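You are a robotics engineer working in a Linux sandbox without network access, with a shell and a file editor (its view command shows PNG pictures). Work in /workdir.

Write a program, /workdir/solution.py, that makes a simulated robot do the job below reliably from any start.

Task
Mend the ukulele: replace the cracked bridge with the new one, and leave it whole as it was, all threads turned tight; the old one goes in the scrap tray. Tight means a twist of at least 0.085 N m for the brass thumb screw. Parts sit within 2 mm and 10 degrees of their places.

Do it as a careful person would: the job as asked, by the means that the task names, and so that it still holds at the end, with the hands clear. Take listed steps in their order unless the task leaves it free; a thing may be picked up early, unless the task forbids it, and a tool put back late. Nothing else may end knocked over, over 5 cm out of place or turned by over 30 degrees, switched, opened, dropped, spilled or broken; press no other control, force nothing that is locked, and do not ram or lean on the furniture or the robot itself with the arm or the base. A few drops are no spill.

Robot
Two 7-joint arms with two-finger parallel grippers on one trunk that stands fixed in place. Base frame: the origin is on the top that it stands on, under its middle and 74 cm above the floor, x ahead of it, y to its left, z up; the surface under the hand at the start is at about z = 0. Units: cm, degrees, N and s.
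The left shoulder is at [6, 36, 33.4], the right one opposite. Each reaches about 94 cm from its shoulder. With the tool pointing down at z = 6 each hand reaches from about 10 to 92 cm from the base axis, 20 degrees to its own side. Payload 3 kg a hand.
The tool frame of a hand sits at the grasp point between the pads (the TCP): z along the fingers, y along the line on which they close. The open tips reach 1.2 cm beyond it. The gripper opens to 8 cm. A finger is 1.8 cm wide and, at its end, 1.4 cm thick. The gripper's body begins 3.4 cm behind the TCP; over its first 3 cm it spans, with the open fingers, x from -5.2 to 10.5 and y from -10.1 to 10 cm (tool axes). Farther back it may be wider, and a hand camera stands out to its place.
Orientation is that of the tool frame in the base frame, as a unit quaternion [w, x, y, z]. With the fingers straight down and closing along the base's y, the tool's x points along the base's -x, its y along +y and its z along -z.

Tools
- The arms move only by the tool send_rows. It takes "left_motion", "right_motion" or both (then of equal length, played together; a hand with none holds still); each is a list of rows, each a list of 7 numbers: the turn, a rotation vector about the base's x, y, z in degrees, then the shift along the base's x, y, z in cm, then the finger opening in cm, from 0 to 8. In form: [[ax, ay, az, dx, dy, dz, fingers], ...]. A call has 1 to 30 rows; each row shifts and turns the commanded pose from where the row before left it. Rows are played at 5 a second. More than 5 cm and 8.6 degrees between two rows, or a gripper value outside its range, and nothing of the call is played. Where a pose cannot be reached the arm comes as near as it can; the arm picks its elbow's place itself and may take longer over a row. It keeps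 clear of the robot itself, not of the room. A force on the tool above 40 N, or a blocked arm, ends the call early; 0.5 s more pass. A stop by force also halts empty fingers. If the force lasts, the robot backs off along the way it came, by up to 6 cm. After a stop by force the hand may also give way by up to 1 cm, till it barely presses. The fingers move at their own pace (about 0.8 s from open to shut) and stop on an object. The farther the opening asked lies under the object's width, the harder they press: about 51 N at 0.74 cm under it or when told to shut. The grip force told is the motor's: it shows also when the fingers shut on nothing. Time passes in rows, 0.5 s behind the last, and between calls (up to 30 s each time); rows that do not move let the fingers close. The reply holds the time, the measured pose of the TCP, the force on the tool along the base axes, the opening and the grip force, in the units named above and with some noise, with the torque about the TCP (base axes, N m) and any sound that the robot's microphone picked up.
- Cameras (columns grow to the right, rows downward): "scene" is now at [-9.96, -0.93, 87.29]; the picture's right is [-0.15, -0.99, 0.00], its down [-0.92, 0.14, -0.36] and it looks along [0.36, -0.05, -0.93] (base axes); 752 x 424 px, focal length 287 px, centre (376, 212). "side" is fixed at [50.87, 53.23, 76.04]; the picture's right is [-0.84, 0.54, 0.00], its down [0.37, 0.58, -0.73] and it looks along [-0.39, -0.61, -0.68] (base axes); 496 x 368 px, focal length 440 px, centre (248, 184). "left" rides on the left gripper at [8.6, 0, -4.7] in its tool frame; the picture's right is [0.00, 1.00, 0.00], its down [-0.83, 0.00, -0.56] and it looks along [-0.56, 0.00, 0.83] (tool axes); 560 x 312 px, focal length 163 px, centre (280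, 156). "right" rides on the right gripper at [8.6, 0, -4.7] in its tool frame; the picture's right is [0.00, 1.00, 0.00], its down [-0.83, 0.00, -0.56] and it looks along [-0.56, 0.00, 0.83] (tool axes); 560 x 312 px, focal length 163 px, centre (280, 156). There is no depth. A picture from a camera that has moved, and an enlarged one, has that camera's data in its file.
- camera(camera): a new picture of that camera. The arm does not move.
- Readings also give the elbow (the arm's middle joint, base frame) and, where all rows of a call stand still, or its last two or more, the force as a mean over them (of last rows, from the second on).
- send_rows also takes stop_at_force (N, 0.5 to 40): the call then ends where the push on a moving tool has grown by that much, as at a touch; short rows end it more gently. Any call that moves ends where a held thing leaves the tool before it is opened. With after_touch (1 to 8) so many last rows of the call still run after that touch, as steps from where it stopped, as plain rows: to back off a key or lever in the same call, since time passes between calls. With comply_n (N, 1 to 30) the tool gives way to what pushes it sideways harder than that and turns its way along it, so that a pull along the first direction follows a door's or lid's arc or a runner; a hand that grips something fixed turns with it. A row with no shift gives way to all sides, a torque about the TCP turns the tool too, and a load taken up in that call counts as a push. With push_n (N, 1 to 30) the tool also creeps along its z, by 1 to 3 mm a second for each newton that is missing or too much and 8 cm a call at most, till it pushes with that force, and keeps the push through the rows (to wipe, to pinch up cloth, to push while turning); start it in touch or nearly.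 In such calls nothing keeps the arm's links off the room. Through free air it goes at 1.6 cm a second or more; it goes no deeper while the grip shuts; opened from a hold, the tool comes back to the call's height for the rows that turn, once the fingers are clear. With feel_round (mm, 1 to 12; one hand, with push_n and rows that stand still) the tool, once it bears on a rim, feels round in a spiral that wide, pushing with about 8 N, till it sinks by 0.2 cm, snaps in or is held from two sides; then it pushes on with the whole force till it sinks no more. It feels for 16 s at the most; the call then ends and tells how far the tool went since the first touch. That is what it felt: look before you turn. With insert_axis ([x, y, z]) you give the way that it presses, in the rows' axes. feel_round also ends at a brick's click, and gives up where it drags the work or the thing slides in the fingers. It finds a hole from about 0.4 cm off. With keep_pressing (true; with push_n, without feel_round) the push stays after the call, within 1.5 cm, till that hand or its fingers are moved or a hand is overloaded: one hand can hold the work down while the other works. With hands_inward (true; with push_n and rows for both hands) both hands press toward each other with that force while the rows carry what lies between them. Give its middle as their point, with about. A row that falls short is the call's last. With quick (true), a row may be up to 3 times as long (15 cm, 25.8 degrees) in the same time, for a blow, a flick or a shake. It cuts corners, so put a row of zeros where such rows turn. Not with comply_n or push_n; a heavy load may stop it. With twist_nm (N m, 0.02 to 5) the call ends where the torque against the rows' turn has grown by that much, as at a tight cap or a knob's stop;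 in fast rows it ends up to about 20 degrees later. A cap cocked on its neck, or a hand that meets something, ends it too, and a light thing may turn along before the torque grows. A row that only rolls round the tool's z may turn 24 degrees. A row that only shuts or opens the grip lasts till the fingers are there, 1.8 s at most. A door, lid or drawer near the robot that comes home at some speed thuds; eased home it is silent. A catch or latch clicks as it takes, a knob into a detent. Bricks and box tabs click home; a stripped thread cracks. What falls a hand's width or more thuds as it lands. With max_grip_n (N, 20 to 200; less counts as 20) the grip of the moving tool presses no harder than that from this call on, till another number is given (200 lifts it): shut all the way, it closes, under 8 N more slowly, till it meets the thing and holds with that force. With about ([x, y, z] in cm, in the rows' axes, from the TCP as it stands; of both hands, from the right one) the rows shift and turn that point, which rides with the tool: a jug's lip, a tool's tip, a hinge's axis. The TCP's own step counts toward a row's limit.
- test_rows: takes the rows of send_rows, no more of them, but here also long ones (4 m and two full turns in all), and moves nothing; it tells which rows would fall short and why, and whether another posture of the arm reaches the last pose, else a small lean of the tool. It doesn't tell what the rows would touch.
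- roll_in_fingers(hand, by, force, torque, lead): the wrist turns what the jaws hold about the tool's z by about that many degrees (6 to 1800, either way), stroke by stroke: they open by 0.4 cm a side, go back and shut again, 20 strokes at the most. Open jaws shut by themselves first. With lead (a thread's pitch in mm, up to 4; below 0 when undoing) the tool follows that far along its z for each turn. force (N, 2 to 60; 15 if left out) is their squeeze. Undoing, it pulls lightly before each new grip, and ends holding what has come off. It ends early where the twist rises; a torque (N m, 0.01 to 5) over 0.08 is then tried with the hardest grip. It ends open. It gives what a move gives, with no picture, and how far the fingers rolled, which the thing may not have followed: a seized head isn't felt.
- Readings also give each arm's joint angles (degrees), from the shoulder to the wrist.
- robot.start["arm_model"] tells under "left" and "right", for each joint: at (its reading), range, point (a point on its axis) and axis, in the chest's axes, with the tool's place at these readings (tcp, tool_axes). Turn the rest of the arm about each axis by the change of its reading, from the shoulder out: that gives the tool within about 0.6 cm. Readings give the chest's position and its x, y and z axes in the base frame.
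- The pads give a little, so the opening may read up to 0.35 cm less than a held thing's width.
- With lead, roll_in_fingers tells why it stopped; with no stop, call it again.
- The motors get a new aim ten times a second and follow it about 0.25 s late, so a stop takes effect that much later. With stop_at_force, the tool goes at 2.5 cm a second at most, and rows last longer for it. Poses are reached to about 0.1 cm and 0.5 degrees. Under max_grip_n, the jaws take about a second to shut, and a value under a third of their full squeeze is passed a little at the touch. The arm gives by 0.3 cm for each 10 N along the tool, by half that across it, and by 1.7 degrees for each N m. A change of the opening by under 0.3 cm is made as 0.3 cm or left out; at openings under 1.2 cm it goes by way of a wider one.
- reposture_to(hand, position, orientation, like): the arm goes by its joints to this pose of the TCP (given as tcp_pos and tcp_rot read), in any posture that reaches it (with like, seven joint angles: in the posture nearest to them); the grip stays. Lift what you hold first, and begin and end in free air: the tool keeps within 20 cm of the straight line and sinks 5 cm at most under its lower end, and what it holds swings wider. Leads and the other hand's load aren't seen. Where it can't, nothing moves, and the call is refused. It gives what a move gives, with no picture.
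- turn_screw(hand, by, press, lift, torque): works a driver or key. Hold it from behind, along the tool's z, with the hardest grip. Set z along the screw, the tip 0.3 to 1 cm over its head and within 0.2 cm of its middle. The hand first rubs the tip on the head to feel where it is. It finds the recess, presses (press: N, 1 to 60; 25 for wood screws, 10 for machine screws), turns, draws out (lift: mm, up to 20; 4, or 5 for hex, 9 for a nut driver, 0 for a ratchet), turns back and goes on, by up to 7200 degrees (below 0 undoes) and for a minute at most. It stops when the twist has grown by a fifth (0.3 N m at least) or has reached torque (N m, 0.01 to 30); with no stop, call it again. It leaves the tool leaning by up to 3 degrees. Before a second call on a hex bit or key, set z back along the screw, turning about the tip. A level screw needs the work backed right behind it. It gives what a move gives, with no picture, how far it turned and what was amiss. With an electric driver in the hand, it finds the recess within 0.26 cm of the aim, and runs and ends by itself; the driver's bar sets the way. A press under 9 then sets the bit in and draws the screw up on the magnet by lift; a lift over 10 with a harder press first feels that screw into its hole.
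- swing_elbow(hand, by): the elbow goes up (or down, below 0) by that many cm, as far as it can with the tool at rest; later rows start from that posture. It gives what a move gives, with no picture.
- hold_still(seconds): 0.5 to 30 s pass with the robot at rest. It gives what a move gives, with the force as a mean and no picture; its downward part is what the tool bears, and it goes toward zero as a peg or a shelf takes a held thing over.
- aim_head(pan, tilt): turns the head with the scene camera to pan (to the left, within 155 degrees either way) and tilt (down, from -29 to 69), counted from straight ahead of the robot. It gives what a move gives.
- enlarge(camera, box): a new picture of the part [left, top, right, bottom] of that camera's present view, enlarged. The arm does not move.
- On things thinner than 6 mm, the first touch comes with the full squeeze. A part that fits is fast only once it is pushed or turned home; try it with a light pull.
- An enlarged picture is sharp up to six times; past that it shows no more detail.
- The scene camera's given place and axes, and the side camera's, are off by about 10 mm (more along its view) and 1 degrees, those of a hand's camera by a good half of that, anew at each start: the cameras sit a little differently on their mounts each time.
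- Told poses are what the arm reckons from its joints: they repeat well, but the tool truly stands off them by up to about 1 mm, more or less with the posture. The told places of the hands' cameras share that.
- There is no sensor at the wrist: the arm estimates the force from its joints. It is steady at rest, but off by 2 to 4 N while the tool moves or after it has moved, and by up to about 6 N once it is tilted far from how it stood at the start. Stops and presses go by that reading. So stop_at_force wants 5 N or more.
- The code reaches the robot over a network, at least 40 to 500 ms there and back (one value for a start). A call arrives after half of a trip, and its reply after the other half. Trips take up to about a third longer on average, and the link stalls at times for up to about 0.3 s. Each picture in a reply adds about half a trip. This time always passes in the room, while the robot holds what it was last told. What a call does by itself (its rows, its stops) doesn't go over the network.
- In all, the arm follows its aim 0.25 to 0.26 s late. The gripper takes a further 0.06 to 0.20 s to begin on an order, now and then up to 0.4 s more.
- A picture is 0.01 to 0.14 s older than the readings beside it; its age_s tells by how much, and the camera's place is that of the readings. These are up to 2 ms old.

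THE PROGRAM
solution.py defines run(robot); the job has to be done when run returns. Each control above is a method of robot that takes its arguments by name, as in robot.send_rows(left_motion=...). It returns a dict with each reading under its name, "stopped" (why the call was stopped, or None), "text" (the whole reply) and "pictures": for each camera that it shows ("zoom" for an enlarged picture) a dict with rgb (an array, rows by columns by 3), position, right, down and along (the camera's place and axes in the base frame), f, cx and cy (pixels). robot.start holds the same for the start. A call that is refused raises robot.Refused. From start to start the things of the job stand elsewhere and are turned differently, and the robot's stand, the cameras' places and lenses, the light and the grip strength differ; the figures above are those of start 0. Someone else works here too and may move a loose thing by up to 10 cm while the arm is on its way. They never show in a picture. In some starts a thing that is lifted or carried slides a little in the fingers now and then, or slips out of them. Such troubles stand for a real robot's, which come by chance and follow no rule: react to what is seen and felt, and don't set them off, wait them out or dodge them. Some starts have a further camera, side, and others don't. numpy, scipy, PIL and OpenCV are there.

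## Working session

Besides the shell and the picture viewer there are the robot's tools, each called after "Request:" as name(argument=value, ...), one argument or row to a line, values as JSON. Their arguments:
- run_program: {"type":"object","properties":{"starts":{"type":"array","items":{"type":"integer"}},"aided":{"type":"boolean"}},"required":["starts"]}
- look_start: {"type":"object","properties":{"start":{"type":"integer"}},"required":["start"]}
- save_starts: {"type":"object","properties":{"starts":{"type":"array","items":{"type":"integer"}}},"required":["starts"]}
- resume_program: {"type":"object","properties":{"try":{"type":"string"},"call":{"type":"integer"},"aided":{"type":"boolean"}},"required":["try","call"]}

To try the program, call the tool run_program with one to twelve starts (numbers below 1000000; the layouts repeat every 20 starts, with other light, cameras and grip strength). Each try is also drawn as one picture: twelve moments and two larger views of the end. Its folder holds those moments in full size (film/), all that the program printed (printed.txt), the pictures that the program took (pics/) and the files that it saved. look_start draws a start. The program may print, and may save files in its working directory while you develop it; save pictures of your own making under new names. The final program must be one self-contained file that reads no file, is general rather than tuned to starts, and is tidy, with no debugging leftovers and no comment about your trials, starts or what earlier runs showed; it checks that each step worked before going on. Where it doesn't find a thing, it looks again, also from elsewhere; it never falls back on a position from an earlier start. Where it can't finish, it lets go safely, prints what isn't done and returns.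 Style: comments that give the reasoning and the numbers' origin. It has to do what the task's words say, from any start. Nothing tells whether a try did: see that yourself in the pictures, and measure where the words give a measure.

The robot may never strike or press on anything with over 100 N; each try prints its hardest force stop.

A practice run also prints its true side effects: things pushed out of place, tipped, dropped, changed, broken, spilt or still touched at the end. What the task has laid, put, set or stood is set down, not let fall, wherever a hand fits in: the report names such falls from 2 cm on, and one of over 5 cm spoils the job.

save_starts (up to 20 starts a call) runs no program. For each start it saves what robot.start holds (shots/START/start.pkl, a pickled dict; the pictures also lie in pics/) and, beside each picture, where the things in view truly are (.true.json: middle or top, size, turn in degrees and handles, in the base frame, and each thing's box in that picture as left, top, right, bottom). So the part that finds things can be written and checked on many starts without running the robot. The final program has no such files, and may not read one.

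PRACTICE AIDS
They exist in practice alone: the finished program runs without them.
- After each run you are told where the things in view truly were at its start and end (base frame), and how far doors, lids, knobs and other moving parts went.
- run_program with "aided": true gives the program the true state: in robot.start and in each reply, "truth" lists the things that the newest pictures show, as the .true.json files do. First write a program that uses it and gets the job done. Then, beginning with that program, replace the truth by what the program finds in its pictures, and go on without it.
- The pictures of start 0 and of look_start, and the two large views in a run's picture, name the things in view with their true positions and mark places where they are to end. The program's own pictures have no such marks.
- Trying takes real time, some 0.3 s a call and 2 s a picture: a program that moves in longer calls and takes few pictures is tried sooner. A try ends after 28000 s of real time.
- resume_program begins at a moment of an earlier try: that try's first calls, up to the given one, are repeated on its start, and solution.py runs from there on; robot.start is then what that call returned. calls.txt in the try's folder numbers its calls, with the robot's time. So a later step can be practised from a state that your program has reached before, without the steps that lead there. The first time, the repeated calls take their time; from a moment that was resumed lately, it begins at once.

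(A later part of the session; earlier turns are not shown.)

```bash
cd /workdir && cat src/d_bench.py
```

```text
# ------------------------------------------------------------------------------------------ parts

Grip = namedtuple("Grip", "pose opening width")       # the tool in the part's frame

# The fingertips reach 1.2 cm past the TCP; these heights keep them 2 to 3 mm over what is below.
SCREW_GRIP_Z, STRAP_GRIP_Z, SADDLE_GRIP_Z = 1.42, 1.5, 1.85
SCREW_GRIPS = [Grip(Pose(SCREW_GRIP_Z * Z, down(yaw)), 3.0, 1.4) for yaw in (75, 90, 60, 105, 45, 120, 0, -60, -120)]
PLATE_GRIPS = [Grip(Pose((STRAP_GRIP_Z + abs(lean) / 80) * Z, down(yaw, lean)), 4.2, 2.2)
               for lean in (0, 15, -15) for yaw in (0, 180)]
# The saddle is taken by its faces if there is room for the hand, else by its ends.
BRIDGE_GRIPS = [Grip(Pose((SADDLE_GRIP_Z + abs(lean) / 100) * Z, down(yaw + half, lean)), width + 2, width)
                for lean in (0, 20, -12) for yaw, width in ((0, 0.5), (90, 3.6)) for half in (0, 180)]


# Colour tests. They get a colour divided by the bench's, which takes out light and colour cast.
def is_pale_wood(c):
    return c[1] > 1.1 and 0.7 < c[2] / c[0] < 1.25


def is_dark(c):
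    return c[1] < 0.7


def is_red(c):
    return c[0] > 1.35 * c[1] and c[2] > c[1]


def is_white(c):
    return c[2] > 1.4 and c[2] > 1.15 * c[0]


class Part:
    """Something to handle: pose is where it was last seen, held where it sits in the tool frame."""

    def __init__(self, name, shape, colour, patch, grips=(), force=30, foot=0.0):
        self.name, self.shape, self.grips, self.force = name, shape, grips, force
        self.colour, self.patch = colour, patch[:, :3]      # a colour test and where it applies
        self.foot = foot                                    # its origin's height when it lies on the bench
        self.pose = self.held = self.grip = None


CARRY_Z = 11.5          # whatever hangs from the fingers passes 1 cm over the plate's strap
SEEN = 0.5              # least support of a match that counts


class Bench:
    """Knows where things are, finds them again and takes the hands to them."""

    def __init__(self, robot):
        self.robot = robot
        readings = dict(robot.start)
        self.left, self.right = Arm(robot, "left", readings), Arm(robot, "right", readings)
        self.arm = None                 # the one that is out; the other stays parked
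        self.head_error = np.zeros(6)
        self.ukulele, self.leaflets = None, []
        self.plate = Part("cover plate", PLATE, is_white, ring(6.1, 0), PLATE_GRIPS, 40, PLATE_DEPTH)
        self.new = Part("new bridge", BRIDGE, is_pale_wood, ring(1.3, 0.4), BRIDGE_GRIPS)
        self.old = Part("cracked bridge", BRIDGE, is_dark, ring(1.3, 0.4), BRIDGE_GRIPS)
        self.stand = Part("screw stand", STAND, is_pale_wood, ring(1, STAND_Z))
        self.tray = Part("scrap tray", TRAY, is_red, frame(3.4, 4.4, 1.5, 1))
        self.screws = {side: Part("thumb screw", HEAD, None, ring(0.3, 1), SCREW_GRIPS) for side in (1, -1)}

    # ---- head camera

    def overviews(self):
        """Pictures of the bench with both arms away: straight on, then from other head angles."""
        self.use(None)
        for pan, tilt in ((0, 65), (20, 60), (-20, 69)):
            self.robot.aim_head(pan=pan, tilt=tilt)
            self.robot.hold_still(seconds=0.5)
            wide = View(self.robot.camera(camera="scene")["pictures"]["scene"], self.head_error)
            rows, columns = wide.rgb.shape[:2]
            yield wide, self.head_view([columns // 4, rows // 4, 3 * columns // 4, 3 * rows // 4])

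    def head_view(self, box):
        return View(self.robot.enlarge(camera="scene", box=box)["pictures"]["zoom"], self.head_error)

    @staticmethod
    def tint(view, points):
        """The colour at these points over that of the bench, which fills most of the near field."""
        return view.colour(points) / view.colour(grid(np.arange(8, 40, 1.5), np.arange(-24, 30, 1.5), 0))

    def find_ukulele(self):
        """The plate's holes give the ukulele's place and axis, the dark fretboard its direction."""
        for _, view in self.overviews():
            for rim in view.sweep(DISC, level(view.lift(view.centre, PLATE_Z)), 40, 0.3, yaws(0, 1))[:4]:
                match = view.best(PLATE, rim, 0.45, 0.15, yaws(90, 3), LEVEL)
                if match.support > SEEN:
                    middle = view.lift(view.project(match.pose.p), PLATE_Z)
                    neck = line((1, -12, 0.4), (1, -30, 0.4), 0.3)[:, :3]
                    self.ukulele = min((level(middle, match.pose.yaw + half) for half in (0, 180)),
                                       key=lambda pose: view.colour(pose.apply(neck))[1])
                    self.plate.pose = self.ukulele
                    return view, match.pose
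        raise Failed("the ukulele is not in sight")

    def find_leaflets(self, wide):
        """Leaflets stand beyond the ukulele: white from end to end, with bare bench in front."""
        self.leaflets = []
        pages = [line((0.5, y - 4, 1.4), (0.5, y + 4, 1.4), 0.5)[:, :3] for y in (-16, 0, 16)]
        front = line((-1.5, -20, 0), (-1.5, 20, 0), 1)[:, :3]
        for guess in wide.sweep(LEAFLET, level(at(self.ukulele.p + (15, 15, 0), 0)), 45, 0.7, yaws(24, 2))[:60]:
            if guess.p[0] < self.ukulele.p[0] or any(gap(guess.p, other.p) < 25 for other in self.leaflets):
                continue
            pose, support, *_ = wide.fit(LEAFLET, guess, LYING, 1.0)
            if (support > SEEN and all(is_white(self.tint(wide, pose.apply(page))) for page in pages)
                    and not is_white(self.tint(wide, pose.apply(front)))):
                self.leaflets.append(pose)

    def spot(self, part, wide, view):
        """Pick likely places by outline and colour, then enlarge each to make sure."""
        tried = []
        start = level(at(self.ukulele.p, part.foot))
        rough, turns = (DISC, yaws(0, 1)) if part is self.plate else (part.shape, yaws(90, 36 / part.shape.radius))
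        for guess in (view.redness() if part is self.tray else view).sweep(rough, start, 40, 0.3, turns)[:400]:
            if (any(gap(guess.p, p) < 1.5 for p in tried)
                    or not part.colour(self.tint(view, guess.apply(part.patch)))):
                continue
            near = self.head_view(zoom_box(wide, guess.p, part.shape.radius + 2))
            seen = self.see(part.shape, guess, 1.0, 90, view=near)
            if seen:
                return seen
            tried.append(guess.p)
            if len(tried) == 4:
                break
        return None

    def survey(self, *parts):
        """Find these parts and the leaflets with the head camera; gives its wide view."""
        missing = list(parts)
        for wide, view in self.overviews():
            self.find_leaflets(wide)
            for part in list(missing):
                pose = self.spot(part, wide, view)
                if pose:
                    part.pose = pose
                    missing.remove(part)
            if not missing:
                return wide
        raise Failed(f"the {missing[0].name} is not in sight")

    # ---- hand cameras

    def see(self, shape, guess, radius=0.6, swing=0, freedom=LYING, view=None):
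        """Measure a shape within radius and swing degrees of a guess; None if it is not there."""
        view = view or self.arm.look(guess.p, shape.radius + radius)
        view = view.redness() if shape is TRAY else view
        step = np.clip(radius / 7, 0.06, 0.4 if shape is TRAY else 0.2)
        match = view.best(shape, guess, radius, step, yaws(swing, min(10, 80 * step / shape.radius)), freedom)
        return match.pose if match.support > SEEN else None

    def calibrate(self, arm):
        """Find how the camera really sits on the hand: one plate must explain four pictures.

        Both yaw and place differ between them; with the yaw alone, a turn of the camera about the
        tool could not be told from a turn of the plate.
        """
        self.use(arm)
        shots = []
        for aside, z, swing in ((0, 21, 0), (-5, 14, 70), (0, 12, 0), (5, 14, -70)):
            point = at(self.ukulele.p + aside * Y, z)
            self.approach([Pose(point, down(arm.middle_yaw(point) + k * swing)) for k in (1, 0.7, 0.4)], 0)
            view = arm.look(self.ukulele.p, PLATE.radius + (1 if shots else 4))
            match = max((view.best(PLATE, self.ukulele.moved(dz * Z), 4, 0.2, yaws(2, 2), FREE)
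                         for dz in (-1.4, -0.7, 0, 0.7, 1.4)), key=lambda m: m.support)
            if match.support < SEEN:
                raise Failed(f"the {arm.name} hand's camera does not see the cover plate")
            self.ukulele = level(at(match.pose.p, PLATE_Z), match.pose.yaw)
            shots.append((view.picture, match))

        def misses(v):
            plate = level(at(v[6:], PLATE_Z), v[8])
            return np.concatenate([((View(picture, v[:6]).project(plate.apply(m.points)) - m.pixels)
                                    * m.normals).sum(axis=1) for picture, m in shots])

        v = least_squares(misses, np.r_[np.zeros(6), self.ukulele.p[:2], self.ukulele.yaw],
                          loss="soft_l1", f_scale=0.4).x
        arm.camera_error = v[:6]
        self.plate.pose = self.ukulele = level(at(v[6:], PLATE_Z), v[8])

    # ---- getting about

    def use(self, arm):
        """Park the arm that is out and bring out this one (or none)."""
        if self.arm is not arm:
            if self.arm:
                self.withdraw()
                self.arm.take_posture(PARKED)
            self.arm = arm
            if arm:
                arm.take_posture(READY)

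    def withdraw(self):
        """Go up to READY, which also undoes the drift of the elbow."""
        ready = self.arm.pose_of(READY)
        self.arm.move(*self.route(ready.at_height(36)) or [self.arm.pose.at_height(36)])
        self.arm.take_posture(READY)

    def obstacles(self, but=None):
        things = ukulele_prisms(self.ukulele) + [Tent(pose) for pose in self.leaflets]
        if self.tray.pose:
            things += tray_prisms(self.tray.pose)
        for part, hx, hy, rounding, top in (
                (self.stand, 1.6, 3.5, 0, STAND_Z), (self.plate, 0, 0, 6.8, 0), (self.plate, 3.4, 1.1, 0, 1.4),
                (self.new, 0, 0, 2, 1.6), (self.old, 0, 0, 2, 1.6), *((s, 0, 0, 0.7, 1) for s in self.screws.values())):
            if part.pose and part is not but and part is not self.arm.load:
                things.append(Prism(level(part.pose.p, part.pose.yaw), hx, hy, rounding, part.pose.p[2] + top))
        return things

    def route(self, hover, *then):
        """Poses up, across and down to hover that are clear and in reach, as is what comes then.

        Low ways come first, so that nothing has far to fall; a bow leads round the mast.
        """
        arm, things = self.arm, self.obstacles()
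        for z, bow in ((CARRY_Z, 0), (CARRY_Z, 7), (20, 0), (20, 7), (36, 0)):
            start, end = (pose.at_height(max(z, pose.p[2])) for pose in (arm.pose, hover))
            yaw, *tilt = (arm.angles(start) + arm.angles(end)) / 2
            way = [start, Pose((start.p + end.p) / 2 + bow * X, turn(tilt) * down(yaw)), end, hover]
            aloft = [pose for pose in arm.way(way, 2.0) if pose.p[2] > CARRY_Z - 0.5]
            if clearance(np.vstack([hand_points(arm, pose, arm.opening) for pose in aloft]), things) < 0:
                continue
            if arm.load and clearance(np.vstack([(pose * arm.load.held).apply(arm.load.shape.edges[:, :3])
                                                 for pose in aloft]), things + TRUNK) < 0:
                continue
            trouble = arm.shortfall(*way, *then)
            if not trouble:
                return way
            if "no clear posture" in trouble:
                break
        return None

    def approach(self, goals, back, part=None, openings=None, needed=True):
        """Go to back cm short of the first goal that has room and is in reach; tells which it is."""
        arm, things = self.arm, self.obstacles(but=part)
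        openings = openings or [arm.opening] * len(goals)
        for fresh in (False, True):
            if fresh:
                self.withdraw()
            roomy = (i for i, goal in enumerate(goals) if self.has_room(goal, openings[i], things))
            for _, i in zip(range(40), roomy):
                way = self.route(goals[i] * level(-back * Z), goals[i])
                if way:
                    arm.opening = openings[i]
                    arm.move(*way)
                    return i
        if needed:
            raise Failed(f"the {arm.name} hand cannot get to {np.round(goals[0].p)}")
        return None

    def has_room(self, goal, opening, things):
        """The fingers are placed by sight and may come close; the rest of the hand keeps 3.5 mm."""
        points = hand_points(self.arm, goal, opening)
        near = np.linalg.norm(points - goal.p, axis=1) < 4.5
        if gap(goal.p, self.ukulele.p) < 3:
            points[near, 2] += DECK_Z - SEAT_Z      # the well is hollow
        return (abs(self.arm.angles(goal)[0] - self.arm.middle_yaw(goal.p)) < 150
                and clearance(points[~near], things) > 0.35 and clearance(points[near], things) > 0.05)

    # ---- picking up and setting down

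    def pick(self, part, arms):
        """Grip a loose part. It is measured anew at each stage, as it may have been moved."""
        for _ in range(6):
            grip = self.hover_over(part, arms)
            arm = self.arm
            for back, doubt in ((1.5, 1.5), (0, 0.4)):
                seen = self.see(part.shape, part.pose, doubt, 10) or self.see(part.shape, part.pose, 4, 90)
                there = seen and gap(seen.p, part.pose.p) < doubt and abs((part.pose.inv() * seen).yaw) < 12
                part.pose = seen or part.pose
                goal = part.pose * grip.pose
                if not (there and self.has_room(goal, grip.opening, self.obstacles(but=part))):
                    break
                if arm.feel(goal * level(-back * Z), step=0.45, force=8) > 0.25:
                    break
            else:
                arm.shut(part.force)
                if -0.3 < arm.width - grip.width < 0.15:
                    part.grip, part.held, arm.load = grip, arm.pose.inv() * part.pose, part
                    return
                arm.open(grip.opening)
            arm.move(arm.pose * level(-3 * Z))
            if not seen:
                self.survey(part)
        raise Failed(f"the {part.name} could not be picked up")

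    def hover_over(self, part, arms):
        for arm in arms:
            self.use(arm)
            # Of two grips that are half a turn apart, the one with the wrist nearer mid-range.
            grips = [grip for _, grip in sorted(enumerate(part.grips), key=lambda g: (
                g[0] // 2, abs(arm.angles(part.pose * g[1].pose)[0] - arm.middle_yaw(part.pose.p))))]
            i = self.approach([part.pose * grip.pose for grip in grips], 5, part,
                              [grip.opening for grip in grips], needed=False)
            if i is not None:
                return grips[i]
        raise Failed(f"no hand can get at the {part.name}")

    def measure_load(self, shape, view=None):
        """See how the part sits in the fingers; it may have slid or swung between the pads."""
        arm, part = self.arm, self.arm.load
        guess = arm.pose * part.held
        view = view or arm.look(guess.p, shape.radius + 0.6)
        x, y, z = arm.pose.R.as_matrix().T
        match = view.best(shape, guess, 1.0, 0.07, [a * y for a in range(-24, 25, 4)], FREE, plane=(x, z))
        if match.support > 0.4:
            # One picture tells depth to 2 mm only. So long as the pinched point is seen along the
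            # same ray as before, its depth is left as the grip gave it.
            pinched = arm.pose.apply(0.7 * Z)
            shift = (match.pose * guess.inv()).apply(pinched) - pinched
            ray = (pinched - view.eye) / np.linalg.norm(pinched - view.eye)
            depth = ray * (shift @ ray)
            stayed = np.linalg.norm(shift - depth) < 0.1 and np.linalg.norm(depth) < 0.25
            part.held = arm.pose.inv() * match.pose.moved(-depth * stayed)
        return view

    def set_down(self, place):
        """Lower the load onto a place until it touches; tells how far above the place it stays."""
        arm = self.arm
        goal = place * arm.load.held.inv()
        return arm.feel(goal.moved(-0.25 * Z), step=0.1) - 0.25

    def line_up(self, place, height):
        """Hold the load straight over its place. Coming down in steps works off the joints' slack."""
        goal = place * self.arm.load.held.inv()
        for extra in (0.36, 0.24, 0.12, 0):
            self.arm.move(goal.moved((height + extra) * Z), step=1.0)
            if extra < 0.3 and gap(self.arm.pose.p, goal.p) < 0.025:
                break

    def let_go(self, back=5.0):
        arm, part = self.arm, self.arm.load
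        part.pose = arm.pose * part.held
        arm.open(part.grip.width + 0.8)
        arm.move(arm.pose * level(-back * Z), step=1.5)
```

```bash
cd /workdir && cat src/e_job.py; cat dev/hooks.py dev/build.sh dev/lg.sh dev/m.py dev/v.py dev/ed.py
```

```text
# ---------------------------------------------------------------------------------------- the job

THREAD = 0.52           # a screw stands this far above its seat when it is off its thread
LEAD = 0.08 / 360       # cm per degree
TIGHT = 0.085           # N m
ROLL = 23.9             # a row that only rolls may turn 24 degrees
STROKE_OPENING = 2.0    # frees the 1.4 cm head, and the fingers still pass the fretboard's end
# Where to try next if a part lands on the rim of its seat; the seats have about 0.6 mm of play.
NUDGES = [np.array([x, y, 0]) for x, y in ((0, 0), (0, 0), (0.07, 0), (-0.07, 0), (0, 0.07), (0, -0.07))]


class Job(Bench):
    def steps(self):
        return [("find the ukulele and its parts", self.prepare),
                ("take out the tail screw", lambda: self.take_out_screw(1)),
                ("take out the neck screw", lambda: self.take_out_screw(-1)),
                ("take off the cover plate", self.take_off_plate),
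                ("put the cracked bridge in the scrap tray", self.scrap_old_bridge),
                ("seat the new bridge", self.seat_new_bridge),
                ("put the cover plate on", self.put_on_plate),
                # Both screws are started before either is tight, so that the plate can still settle.
                ("start the neck screw", lambda: self.start_screw(-1)),
                ("start the tail screw", lambda: self.start_screw(1)),
                ("tighten the tail screw", lambda: self.tighten(1)),
                ("tighten the neck screw", lambda: self.tighten(-1))]

    def prepare(self):
        for arm in (self.left, self.right):
            arm.opening = 3.0
            arm.rise(48)        # the hands begin over the leaflets, and reposturing may sink 5 cm
        for arm in (self.left, self.right):
            arm.take_posture(PARKED)
        view, seen = self.find_ukulele()
        self.calibrate(self.left)
        self.head_error = np.r_[(self.ukulele.p - seen.p) @ view.axes, 0, 0, 0]
        self.survey(self.stand, self.tray, self.new)
        self.calibrate(self.right)

    # ---- screws

    def ear(self, side):
        return self.ukulele * level((0, side * EAR, 0), 90 - 90 * side)

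    def screw_tool(self, side, z, swing=0.0):
        """The hand on a screw; at no swing its fingers close across the ukulele."""
        return Pose(at(self.screws[side].pose.p, z), down(self.ukulele.yaw + 90 + swing))

    def screw_height(self, side):
        """Measure a screw in its ear; tells how far its head is above the plate."""
        screw = self.screws[side]
        self.arm.move(self.arm.pose.at_height(10), self.screw_tool(side, 10, -70))
        view = self.arm.look(at(screw.pose.p, PLATE_Z), 3.2)
        # The plate's holes give the screw's axis, which leaves only the height to be seen.
        ear = self.see(EAR_ROUND, Pose(at(screw.pose.p, PLATE_Z), self.ear(side).R), view=view)
        seen = self.see(HEAD, screw.pose, 0.8, freedom=LEVEL, view=view)
        if not (ear and seen and gap(ear.p, seen.p) < 0.3):
            raise Failed("a thumb screw is not in its ear")
        ray = seen.p - view.eye
        seen = seen.moved(ray * ((ear.p - seen.p)[:2] @ ray[:2]) / (ray[:2] @ ray[:2]))
        screw.pose = level(seen.p)
        return seen.p[2] - PLATE_Z

    def go_to_screw(self, side):
        self.use(self.right)
        self.approach([self.screw_tool(side, 10, -70)], 0, openings=[STROKE_OPENING])

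    def spin(self, side, height, degrees, rows=6, force=25):
        """Turn a screw in strokes of so many rows, anticlockwise if degrees is above 0.

        Long strokes swing the fingers over the fretboard (6.65 high), so they grip higher up.
        """
        arm, roll = self.arm, np.sign(degrees) * ROLL
        stroke = ([[0] * 7] + [[0, 0, roll, 0, 0, 0, 0]] * rows
                  + [[0] * 6 + [STROKE_OPENING]] + [[0, 0, -roll, 0, 0, 0, STROKE_OPENING]] * rows)
        for done in np.arange(0, degrees, 2 * rows * roll):
            z = PLATE_Z + np.clip(height + done * LEAD, 0, THREAD) + SCREW_GRIP_Z
            start = self.screw_tool(side, max(z, 7.98) if rows > 4 else z, -rows * roll / 2)
            if done == 0:
                arm.move(start.moved(1.2 * Z))
                if arm.feel(start, step=0.3, force=8) > 0.3:
                    raise Failed("the fingers do not get down round a thumb screw")
            elif abs(arm.pose.p[2] - start.p[2]) > 0.08:
                arm.move(start)
            if arm.send(2 * stroke, max_grip_n=force):
                raise Failed("the hand met something while turning a thumb screw")

    def take_out_screw(self, side):
        screw = self.screws[side]
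        screw.pose = level(self.ear(side).p)
        self.go_to_screw(side)
        self.screw_height(side)
        self.spin(side, 0, 180, rows=4, force=40)
        height = 0.04
        for _ in range(3):
            self.spin(side, height, (THREAD - height) / LEAD + 360)
            height = self.screw_height(side)
            if height > THREAD - 0.1:
                break
        else:
            raise Failed("a thumb screw does not come undone")
        self.pick(screw, [self.right])
        self.lift_out(1.0)
        self.over_hole(self.stand_hole(side), 5)
        self.stand.pose = self.see(STAND, self.stand.pose, 1.4, 3) or self.stand.pose
        self.insert_screw(HOLE, self.stand_hole(side), 0)
        self.let_go()
        seen = self.see(HEAD, level(at(screw.pose.p, STAND_Z)))
        if not seen:
            raise Failed("a thumb screw does not stand in the stand")
        screw.pose = level(seen.p)

    def lift_out(self, height):
        """Draw the load out of its seat, gently, so that it cannot take the ukulele along."""
        if self.arm.feel(self.arm.pose.moved(height * Z), step=0.25, force=10) < -0.4:
            raise Failed(f"the {self.arm.load.name} does not come out")

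    def stand_hole(self, side):
        """The first screw goes into the far hole, so that the second is not carried past it."""
        holes = sorted((self.stand.pose.apply((0, y, STAND_Z)) for y in (STAND_HOLE, -STAND_HOLE)),
                       key=lambda hole: gap(hole, self.ukulele.p))
        return level(holes[side > 0])

    def over_hole(self, hole, height):
        self.approach([Pose(hole.p + SCREW_GRIP_Z * Z, down(yaw)) for yaw in (90, 75, 105, 60, 120, 45)], height)

    def insert_screw(self, shape, hole, proud):
        """Put the held screw into a hole, until its head is proud cm above it."""
        arm, screw = self.arm, self.arm.load
        for nudge in NUDGES:
            arm.move(Pose(hole.p + (SHANK + 0.8 + SCREW_GRIP_Z) * Z, arm.pose.R), step=1.0)
            self.measure_load(SCREW)
            hole = self.see(shape, hole, 0.5)
            if not hole:
                raise Failed("the hole for a thumb screw is not in sight")
            place = level(hole.p + nudge + proud * Z, (arm.pose * screw.held).yaw)
            self.line_up(place, SHANK - proud + 0.2)
            left = self.set_down(place)
            if left < 0.2:
                return
            # On the rim, the touch tells how far the tip really is from the hand.
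            if abs(left + proud - SHANK) < 0.4:
                screw.held = screw.held.moved((left + proud - SHANK + 0.08) * Z)
        raise Failed("a thumb screw does not go into its hole")

    def start_screw(self, side):
        screw = self.screws[side]
        self.pick(screw, [self.right])
        self.lift_out(1.4)
        self.over_hole(self.ear(side), 2.5)
        self.insert_screw(EAR_HOLE, self.ear(side), THREAD)
        screw.pose = level((self.arm.pose * screw.held).p)
        self.arm.send([[0, 0, -ROLL, 0, 0, 0, 0]] * 3)
        self.arm.open(STROKE_OPENING)
        self.spin(side, self.screw_height(side), -1400)
        if self.screw_height(side) > THREAD - 0.15:
            raise Failed("a thumb screw does not take its thread")

    def tighten(self, side):
        self.go_to_screw(side)
        height = self.screw_height(side)
        for _ in range(3):
            self.spin(side, height, -max(height, 0.01) / LEAD)
            self.spin(side, 0, -380, rows=4, force=35)
            self.arm.move(self.screw_tool(side, PLATE_Z + SCREW_GRIP_Z, 45))
            said = self.arm.call("roll_in_fingers", hand=self.arm.name, by=90, lead=0.8)
            twist = re.search(r"([\d.]+) N m", said or "")
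            height = self.screw_height(side)
            if height < 0.1:
                return
        raise Failed("a thumb screw does not get tight")

    # ---- cover plate

    def resting_places(self, wide):
        """Bare spots of bench round the screw stand that hold the plate, the nearest first."""
        view = self.head_view(zoom_box(wide, self.stand.pose.p, 24))
        xs, ys = (middle + np.arange(-24, 24, 0.25) for middle in self.stand.pose.p[:2])
        bench = grid(xs, ys, 0).reshape(len(ys), len(xs), 3)
        a, b, total = np.moveaxis(sample(view.edges(1.0), view.project(bench)), -1, 0)
        bare = (np.hypot(a, b) < 0.8 * total) & view.shows(bench)
        room = 0.25 * cv2.distanceTransform(np.pad(bare, 1).astype(np.uint8), cv2.DIST_L2, 5)[1:-1, 1:-1]
        spots = bench[::6, ::6][room[::6, ::6] > PLATE.radius + 0.3]
        return sorted((spot for spot in spots if gap(spot, self.new.pose.p) > 14),
                      key=lambda spot: gap(spot, self.ukulele.p))

    def take_off_plate(self):
        spots = self.resting_places(self.survey(self.new, self.tray))
        if not spots:
            raise Failed("there is no room to lay the cover plate down")
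        plate = self.plate
        self.pick(plate, [self.right])
        self.lift_out(1.2)
        arm, things = self.arm, self.obstacles() + TRUNK
        places = [level(at(spot, PLATE_DEPTH), plate.pose.yaw + yaw - arm.angles(arm.pose)[0])
                  for spot in spots[:30] for yaw in (60, 90, 120)]
        places = [place for place in places if clearance(place.apply(PLATE.edges[:, :3]), things) > 0.7]
        place = places[self.approach([place * plate.held.inv() for place in places], 2.5)]
        self.measure_load(PLATE)
        self.set_down(place)
        self.let_go()
        plate.pose = self.see(PLATE, place, 1.5, 10)
        if not plate.pose:
            raise Failed("the cover plate does not lie on the bench")

    def measure_well(self, tool):
        """Measure the open ukulele from above, with the hand turned as it will work there."""
        self.approach([tool], 0)
        seen = self.see(WELL, self.ukulele, 0.8, 3) or self.see(WELL, self.ukulele, 4, 10)
        if not seen:
            raise Failed("the ukulele's well is not in sight")
        self.ukulele = seen

    def put_on_plate(self):
        plate = self.plate
        self.pick(plate, [self.right, self.left])
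        arm = self.arm
        places = [self.ukulele * level((0, 0, 0), half) for half in (0, 180)]
        places.sort(key=lambda place: abs(arm.angles(place * plate.held.inv())[0] - arm.middle_yaw(place.p)))
        place = places[self.approach([place * plate.held.inv() for place in places], 1.6, self.new)]
        for nudge in NUDGES:
            self.measure_load(PLATE)
            self.line_up(place.moved(nudge), 0.8)
            if self.set_down(place.moved(nudge)) < 0.15:
                break
            arm.move(arm.pose.moved(Z), step=1.0)
        self.let_go()
        seen = self.see(PLATE, self.ukulele, 0.6, 3, FREE)
        if not seen or seen.tilt > 1.5 or seen.p[2] > PLATE_Z + 0.12:
            raise Failed("the cover plate does not sit in the well")
        plate.pose = self.ukulele = level(at(seen.p, PLATE_Z), seen.yaw)

    # ---- bridges

    def seat(self):
        return self.ukulele.at_height(SEAT_Z)

    def tray_goals(self):
        """Tool poses that stand the held bridge in the tray, the easiest first.

        The tray lies between the ukulele's neck and the other arm's column, so the hand may have
        to lean: its wrist must stay about 19 cm from that column.
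        """
        arm, held = self.arm, self.old.held
        column = (self.right if arm is self.left else self.left).shoulder
        middle, goals = arm.middle_yaw(self.tray.pose.p), []
        tilts = [0 * Z] + [tilt * ring(1, 0, n=16)[i, :3] for tilt in (8, 16, 23, 30) for i in range(16)]
        for tilt in tilts:
            for swing in range(-135, 136, 15):
                rotation = turn(tilt) * down(middle + swing)
                slant = np.sin(np.radians(Pose(held.p, rotation * held.R).tilt))
                for spot in self.tray.pose.apply(grid((-0.9, 0, 0.9), (-1.8, 0, 1.8), TRAY_FLOOR_Z + 2 * slant)):
                    goal = Pose(spot - rotation.apply(held.p), rotation)
                    cramped = max(0, 19 - gap(goal.apply(-25 * Z), column))
                    goals.append((np.linalg.norm(tilt) + 5 * cramped + abs(swing) / 6 + gap(spot, self.tray.pose.p), goal))
        return [goal for _, goal in sorted(goals, key=lambda g: g[0])]

    def scrap_old_bridge(self):
        old = self.old
        self.use(self.left)
        self.measure_well(Pose(at(self.ukulele.p, 14), down(self.ukulele.yaw + 180)))
        old.pose = self.seat()
        self.pick(old, [self.left])
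        self.lift_out(0.8)
        arm = self.arm
        for _ in range(4):
            goals = self.tray_goals()
            goal = goals[self.approach(goals, 10)]
            seen = self.see(TRAY, self.tray.pose, 1.5, 6) or self.see(TRAY, self.tray.pose, 12, 90)
            if not seen:
                raise Failed("the scrap tray is not in sight")
            before, self.tray.pose = self.tray.pose, seen
            if gap(before.p, seen.p) < 0.25:
                break
        arm.feel(goal * level(-1.2 * Z), step=0.5, force=9)
        left = arm.feel(goal.moved(-0.4 * Z))
        if left > 1.4:
            raise Failed("the hand does not get down into the scrap tray")
        self.let_go(10)
        old.pose = self.see(BRIDGE, level(at(old.pose.p, TRAY_FLOOR_Z), old.pose.yaw), 2, 30) or old.pose

    def seat_new_bridge(self):
        new = self.new
        self.survey(new)
        self.pick(new, [self.right, self.left])
        arm = self.arm
        halves = sorted((0, 180), key=lambda half: abs(
            arm.angles(self.seat() * level((0, 0, 0), half) * new.held.inv())[0] - arm.middle_yaw(self.ukulele.p)))
        half = level((0, 0, 0), halves[0])
        self.measure_well((self.seat() * half * new.held.inv()).moved(7 * Z))
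        place = self.seat() * half
        for nudge in NUDGES:
            arm.move((place * new.held.inv()).moved(1.2 * Z), step=1.5)
            self.measure_load(BRIDGE)
            self.line_up(place.moved(nudge), 0.5)
            if self.set_down(place.moved(nudge)) < 0.12:
                break
        self.let_go(7)
        view = arm.look(self.ukulele.p, WELL.radius + 0.6)
        self.ukulele = self.see(WELL, self.ukulele, 0.6, 2, view=view) or self.ukulele
        new.pose = self.see(BRIDGE, self.seat(), 0.6, 10, FREE)
        if not new.pose or new.pose.tilt > 2.5 or np.linalg.norm(new.pose.p - self.seat().p) > 0.15:
            raise Failed("the new bridge does not sit in its ring")


def run(robot):
    job = Job(robot)
    steps = job.steps()
    for number, (_, step) in enumerate(steps):
        try:
            step()
        except (Failed, Dropped, robot.Refused) as trouble:
            print(f"Stopped: {trouble!r}. Not done:", "; ".join(name for name, _ in steps[number:]))
            return
    job.use(None)


# ======== development hooks (never in the final file)
import pickle as _pk, time as _time
np.set_printoptions(precision=2,suppress=True,linewidth=250)
_S=dict(n=0,truth=[],t=0,calls=0)
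def _log(*a): print(f"{_S['t']:.0f}#{_S['calls']}",*a,file=open('log.txt','a'))
def _ps(p): return f"{p.p} y{p.yaw:.1f} t{p.tilt:.1f}"
def _name(shape): return [k for k,v in globals().items() if v is shape][0]
class _Robot:
    def __init__(s,r): s._r=r;s.start=r.start;s.Refused=r.Refused
    def __getattr__(s,k):
        def f(**a):
            try: r=getattr(s._r,k)(**a)
            except s.Refused as e: _log('  ! REFUSED',k,e);raise
            _S['calls']+=1;_S['t']=r.get('time',_S['t'])
            if r.get('pictures'): _S['truth']=r.get('truth') or []
            ex=[l for l in r['text'].split('\n') if 'sound' in l.lower() or 'stopped' in l or 'rolled' in l or 'strokes' in l]
            if k=='test_rows' and 'every row' not in r['text']: _log('   short:',r['text'][22:150])
            elif ex:
                h='left' if 'left_motion' in a or a.get('hand')=='left' else 'right'
                _log('  !',k,[e[:110] for e in ex],r.get(h+'_tcp_pos'),r.get(h+'_contact_force'),r.get(h+'_grip_width'))
            return r
        return f
_best=View.best
def _best2(v,shape,guess,radius,step,twists,freedom,*a,**k):
    m=_best(v,shape,guess,radius,step,twists,freedom,*a,**k);_S['n']+=1;tag=f"m{_S['n']:03d}_{_name(shape)}"
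    key={'PLATE':'cover','BRIDGE':'bridge','HEAD':'thumb','SCREW':'thumb','TRAY':'tray'}.get(_name(shape),'???')
    T=[(t['centre'],t.get('yaw'),t.get('tilt')) for t in _S['truth'] if key in t['name'] and 'centre' in t and gap(t['centre'],guess.p)<3]
    _log('   ',tag,'r',radius,'free' if freedom[3] else 'lev' if freedom[2] else 'ly',m and f"{_ps(m.pose)} s{m.support:.2f}",*T)
    if not hasattr(v,'_file'):
        v._file=tag;cv2.imwrite(tag+'.png',v.rgb[...,::-1])
    _pk.dump(dict(file=v._file,picture={k:x for k,x in v.picture.items() if k!='rgb'},eye=v.eye,axes=v.axes,tool=v.tool and (v.tool.p,v.tool.R.as_quat()),opening=v.opening,shape=_name(shape),guess=(guess.p,guess.R.as_quat()),args=(radius,step,twists,freedom,*a),kw=k,pose=m and (m.pose.p,m.pose.R.as_quat()),support=m and m.support,truth=_S['truth']),open(tag+'.pkl','wb'))
    return m
View.best=_best2
def _wrap(cls,name,fmt=None):
    f=getattr(cls,name)
    def g(s,*a,**k):
        if fmt is None: _log('==',name,*[getattr(x,'name',x) for x in a if isinstance(x,(int,Part,Arm))],f'cpu{_time.process_time():.0f}')
        r=f(s,*a,**k)
        if fmt: _log('  ',name,fmt(s,a,r))
        return r
    setattr(cls,name,g)
for _n in 'prepare survey take_out_screw take_off_plate scrap_old_bridge seat_new_bridge put_on_plate start_screw tighten pick'.split(): _wrap(Job,_n)
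_wrap(Job,'calibrate',lambda s,a,r:(a[0].camera_error,_ps(s.ukulele)))
_wrap(Job,'find_leaflets',lambda s,a,r:([_ps(p*level((9.65,0,0))) for p in s.leaflets],[(t['centre'][:2],t['yaw']) for t in _S['truth'] if 'leaflet' in t['name']]))
_wrap(Job,'approach',lambda s,a,r:(r,s.arm.name,s.arm.pose.p,s.arm.angles(s.arm.pose).round(0),np.round(s.arm.readings[s.arm.name+'_joint angles']).astype(int).tolist()))
_wrap(Job,'set_down',lambda s,a,r:(round(r,2),_ps(s.arm.pose*s.arm.load.held)))
_wrap(Job,'line_up',lambda s,a,r:((s.arm.pose*s.arm.load.held).p-a[0].p))
_wrap(Job,'measure_load',lambda s,a,r:(s.arm.load.held.p,(s.arm.load.held.R*s.arm.load.grip.pose.R).as_rotvec(degrees=True)))
_wrap(Job,'screw_height',lambda s,a,r:round(r,3))
_wrap(Job,'resting_places',lambda s,a,r:(len(r),r[:3]))
_wrap(Arm,'shut',lambda s,a,r:(s.pose.p,s.width,s.readings[s.name+'_gripper_force']))
_ov=Job.overviews
def _ov2(s):
    for w,v in _ov(s):
        _S['n']+=1;_pk.dump(dict(wide=w.picture,view=v.picture,error=s.head_error,truth=_S['truth']),open(f"o{_S['n']:03d}.pkl",'wb'));yield w,v
Job.overviews=_ov2
_run=run
def run(robot): _run(_Robot(robot))
#!/bin/bash
# build.sh [final]: concatenates src/ into solution.py (with the logging hooks unless "final")
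cd /workdir; cat src/[a-y]_*.py > solution.py
[ "$1" = final ] || cat dev/hooks.py $1 >> solution.py
python3 -c "import solution"; rm -rf __pycache__; wc -l solution.py; date
#!/bin/bash
# lg.sh RUN FROMPATTERN [lines]: a run's log, shortened
sed -n "/$2/,\$p" /workdir/runs/$1/log.txt | sed -E 's/np.float64//g; s/array//g; s/the force on the tool changed by as much as was asked[^]]*/touch/; s/stopped in //; s/ +/ /g; s/the arm would //; s/reaches the last pose from here//' | head -${3:-60} | cut -c1-170
# m.py [-r] cols scale run:n,n,n ...   draws logged matches (-r: fit again with the present code)
from v import *
a=sys.argv[1:];redo=a[0]=='-r';a=a[redo:];ims=[]
for x in a[2:]:
    run,ns=x.split(':')
    for n in ns.split(','):
        d=meas(run,int(n));v=d['view']
        m=v.best(d['S'],d['guess'],*d['args'],**d['kw']) if redo else d['pose'] and v.fit(d['S'],d['pose'],[0]*6,0)
        if redo: print(run,n,d['shape'],m and ps(m))
        im=draw(v,[(d['S'],m or d['guess'])],float(a[1])*560/v.rgb.shape[1]);cv2.putText(im,f'{run} {n}',(4,14),0,.45,(255,255,0));ims.append(im)
tile(ims,int(a[0]),'t')
import sys,time; sys.path.insert(0,'/workdir/dev')
from u import *
for f in sorted(glob.glob('/workdir/src/[a-y]_*.py')): exec(compile(open(f).read(),f,'exec'))
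np.set_printoptions(precision=3,suppress=True,linewidth=170)
def P(run,n): return pickle.load(open(f'/workdir/runs/{run}/{n}.pkl','rb'))
def draw(view,items,k=1,crop=None):
    im=cv2.resize(view.rgb,None,fx=k,fy=k,interpolation=cv2.INTER_CUBIC);allp=[]
    for shape,m in items:
        pose=m.pose if isinstance(m,Match) else m
        pts,px,_=view.trace(shape,pose);allp.append(px)
        for p,q in zip(pts,px):
            ok=isinstance(m,Match) and len(m.points) and np.linalg.norm(m.points-p,axis=1).min()<.02
            cv2.circle(im,tuple(int(round((x*k-.5)*16)) for x in q),16,(0,255,0) if ok else (255,0,255),-1,cv2.LINE_AA,4)
    if crop:
        c=np.vstack(allp).mean(0)*k;im=cv2.getRectSubPix(im,crop,tuple(map(float,c)))
    return im
def ps(m):
    p=m.pose if isinstance(m,Match) else m
    return f"{p.p} yaw {p.yaw:.1f} tilt {p.tilt:.1f}"+(f" sup {m.support:.2f}" if isinstance(m,Match) else '')
def mkpose(x): return x and Pose(np.array(x[0]),Rotation.from_quat(x[1]))
def meas(run,n=None):
    f=run if n is None else sorted(glob.glob(f'/workdir/runs/{run}*/m{n:03d}_*.pkl'))[-1]
    d=pickle.load(open(f,'rb'));pic=dict(d['picture'],rgb=cv2.imread(f[:f.rindex('/')+1]+d['file']+'.png')[...,::-1].copy())
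    v=View(pic,np.zeros(6),mkpose(d['tool']),d['opening']);v.eye,v.axes=d['eye'],d['axes']
    d.update(view=v,S=globals().get(d['shape']),guess=mkpose(d['guess']),pose=mkpose(d['pose']),f=f);return d
def recal(run,ns,quiet=False):
    shots=[]
    for n in ns:
        d=meas(run,n);v=View(d['view'].picture,np.zeros(6),d['view'].tool,d['opening'])
        m=max((v.best(PLATE,d['guess'].moved(dz*Z),2,.2,yaws(2,2),FREE) for dz in (-1,0,1)),key=lambda m:m.support);shots.append((v.picture,m))
    def misses(x): return np.concatenate([((View(p,x[:6]).project(level(at(x[6:8],6.3),x[8]).apply(m.points))-m.pixels)*m.normals).sum(1) for p,m in shots])
    s=least_squares(misses,np.r_[np.zeros(6),m.pose.p[:2],0],loss='soft_l1',f_scale=.4)
    if not quiet: print(run,s.x,round(s.fun.std(),2),[(round(m.support,2),round(m.pose.p[2],2)) for _,m in shots])
    return s.x[:6]
def remeas(run,n,e):
    d=meas(run,n);v=d['view'];d['view']=View(v.picture,e,v.tool,v.opening);return d
import glob
def rep(a,b,count=1):
    hits=[f for f in glob.glob('/workdir/src/*.py')+['/workdir/dev/hooks.py'] if a in open(f).read()]
    assert len(hits)==1,(hits,a[:80])
    s=open(hits[0]).read();assert count==0 or s.count(a)==count,(s.count(a),a[:80])
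    open(hits[0],'w').write(s.replace(a,b))
def between(a,b,new):
    hits=[f for f in glob.glob('/workdir/src/*.py') if a in open(f).read()]
    assert len(hits)==1,(hits,a[:80])
    s=open(hits[0]).read();assert s.count(a)==1,a;i=s.index(a);j=s.index(b,i+len(a)) if b else len(s)
    open(hits[0],'w').write(s[:i]+new+s[j:])
```

```bash
cd /workdir/dev && python3 m.py 3 1.1 015_start28:83,88,107,105 015_start23:84 015_start31:88,89; ./lg.sh 015_start23 "== scrap" 80
```

```text
438#162 == scrap_old_bridge cpu82
460#169 approach (0, 'left', ([21.87, 2.98, 13.98]), ([-180., -0., 0., 0.]), [75, -8, -11, 162, -3, 25, -114])
460#170 m074_WELL r 0.8 ly [21.92 2.96 6.3 ] y0.2 t0.0 s0.93
460#170 == pick cracked bridge cpu82
463#172 approach (0, 'left', ([21.96, 2.96, 11.84]), ([-180., -0., 0., -0.]), [75, -3, -11, 162, -1, 21, -115])
463#173 m075_BRIDGE r 1.5 ly [21.89 2.92 5. ] y0.7 t0.0 s0.64 ([22.0, 3.0, 5.8], -90.0, 0)
466#175 m076_BRIDGE r 0.4 ly [21.87 2.96 5. ] y0.3 t0.0 s0.56 ([22.0, 3.0, 5.8], -90.0, 0)
470#177 shut (([21.84, 2.89, 6.86]), 0.42, 24.5)
475#180 approach (178, 'left', ([ 12.05, -17.42, 12.39]), ([-142., -7., -4., -0.]), [93, 16, -9, 135, -3, 21, -55])
475#181 m077_TRAY r 1.5 ly [ 13.97 -20.59 0. ] y0.4 t0.0 s0.76 ([14.0, -20.5, 1.1], -90.0, 0)
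483#183 ! send_rows ['row 12 (left hand): touch] [12.94, -18.6, 2.49] [0.3, 3.2, 2.6] 0.42
487#186 m078_BRIDGE r 2 ly [ 13.15 -18.77 0.4 ] y38.5 t0.0 s0.71 ([13.2, -18.7, 1.2], -52.0, 0)
487#186 == seat_new_bridge cpu83
487#186 == survey new bridge cpu83
499#194 find_leaflets (['[46.19 6.64 0. ] y-5.0 t0.0'], [])
499#195 m080_BRIDGE r 1.0 ly [27.83 20.89 0. ] y68.5 t0.0 s0.76 ([27.7, 20.9, 0.8], 159.0, 0)
499#195 == pick new bridge cpu94
524#199 approach (5, 'right', ([27.26, 19.37, 6.63]), ([249., 19., -7., 0.]), [66, 31, 1, 129, -11, 0, -171])
524#200 m081_BRIDGE r 1.5 ly [27.67 20.79 0. ] y69.3 t0.0 s0.76 ([27.7, 20.9, 0.8], 159.0, 0)
526#202 m082_BRIDGE r 0.4 ly [27.68 20.79 0. ] y69.2 t0.0 s0.70 ([27.7, 20.9, 0.8], 159.0, 0)
531#204 shut (([27.7 , 20.79, 2.05]), 0.42, 24.8)
535#206 approach (0, 'right', ([21.97, 2.91, 14.04]), ([180., 0., -20., 0.]), [108, 0, -39, 153, -45, 27, -71])
535#207 m083_WELL r 0.8 ly [21.94 2.92 6.3 ] y0.1 t0.0 s0.65
537#209 m084_BRIDGE r 1.0 free [22.06 2.89 6.78] y0.2 t20.7 s0.57 ([22.0, 2.9, 7.0], 90.0, 0)
537#209 measure_load (([-0.37, 0.04, 1.44]), ([ 0.13, -20.44, 0.09]))
543#213 ! send_rows ['row 2 (right hand): the force on the tool passed its limit at 42 N (the readings are from after the'] [21.48, 3.01, 7.05] [-0.4, 0.2, 0.1] 0.44
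```

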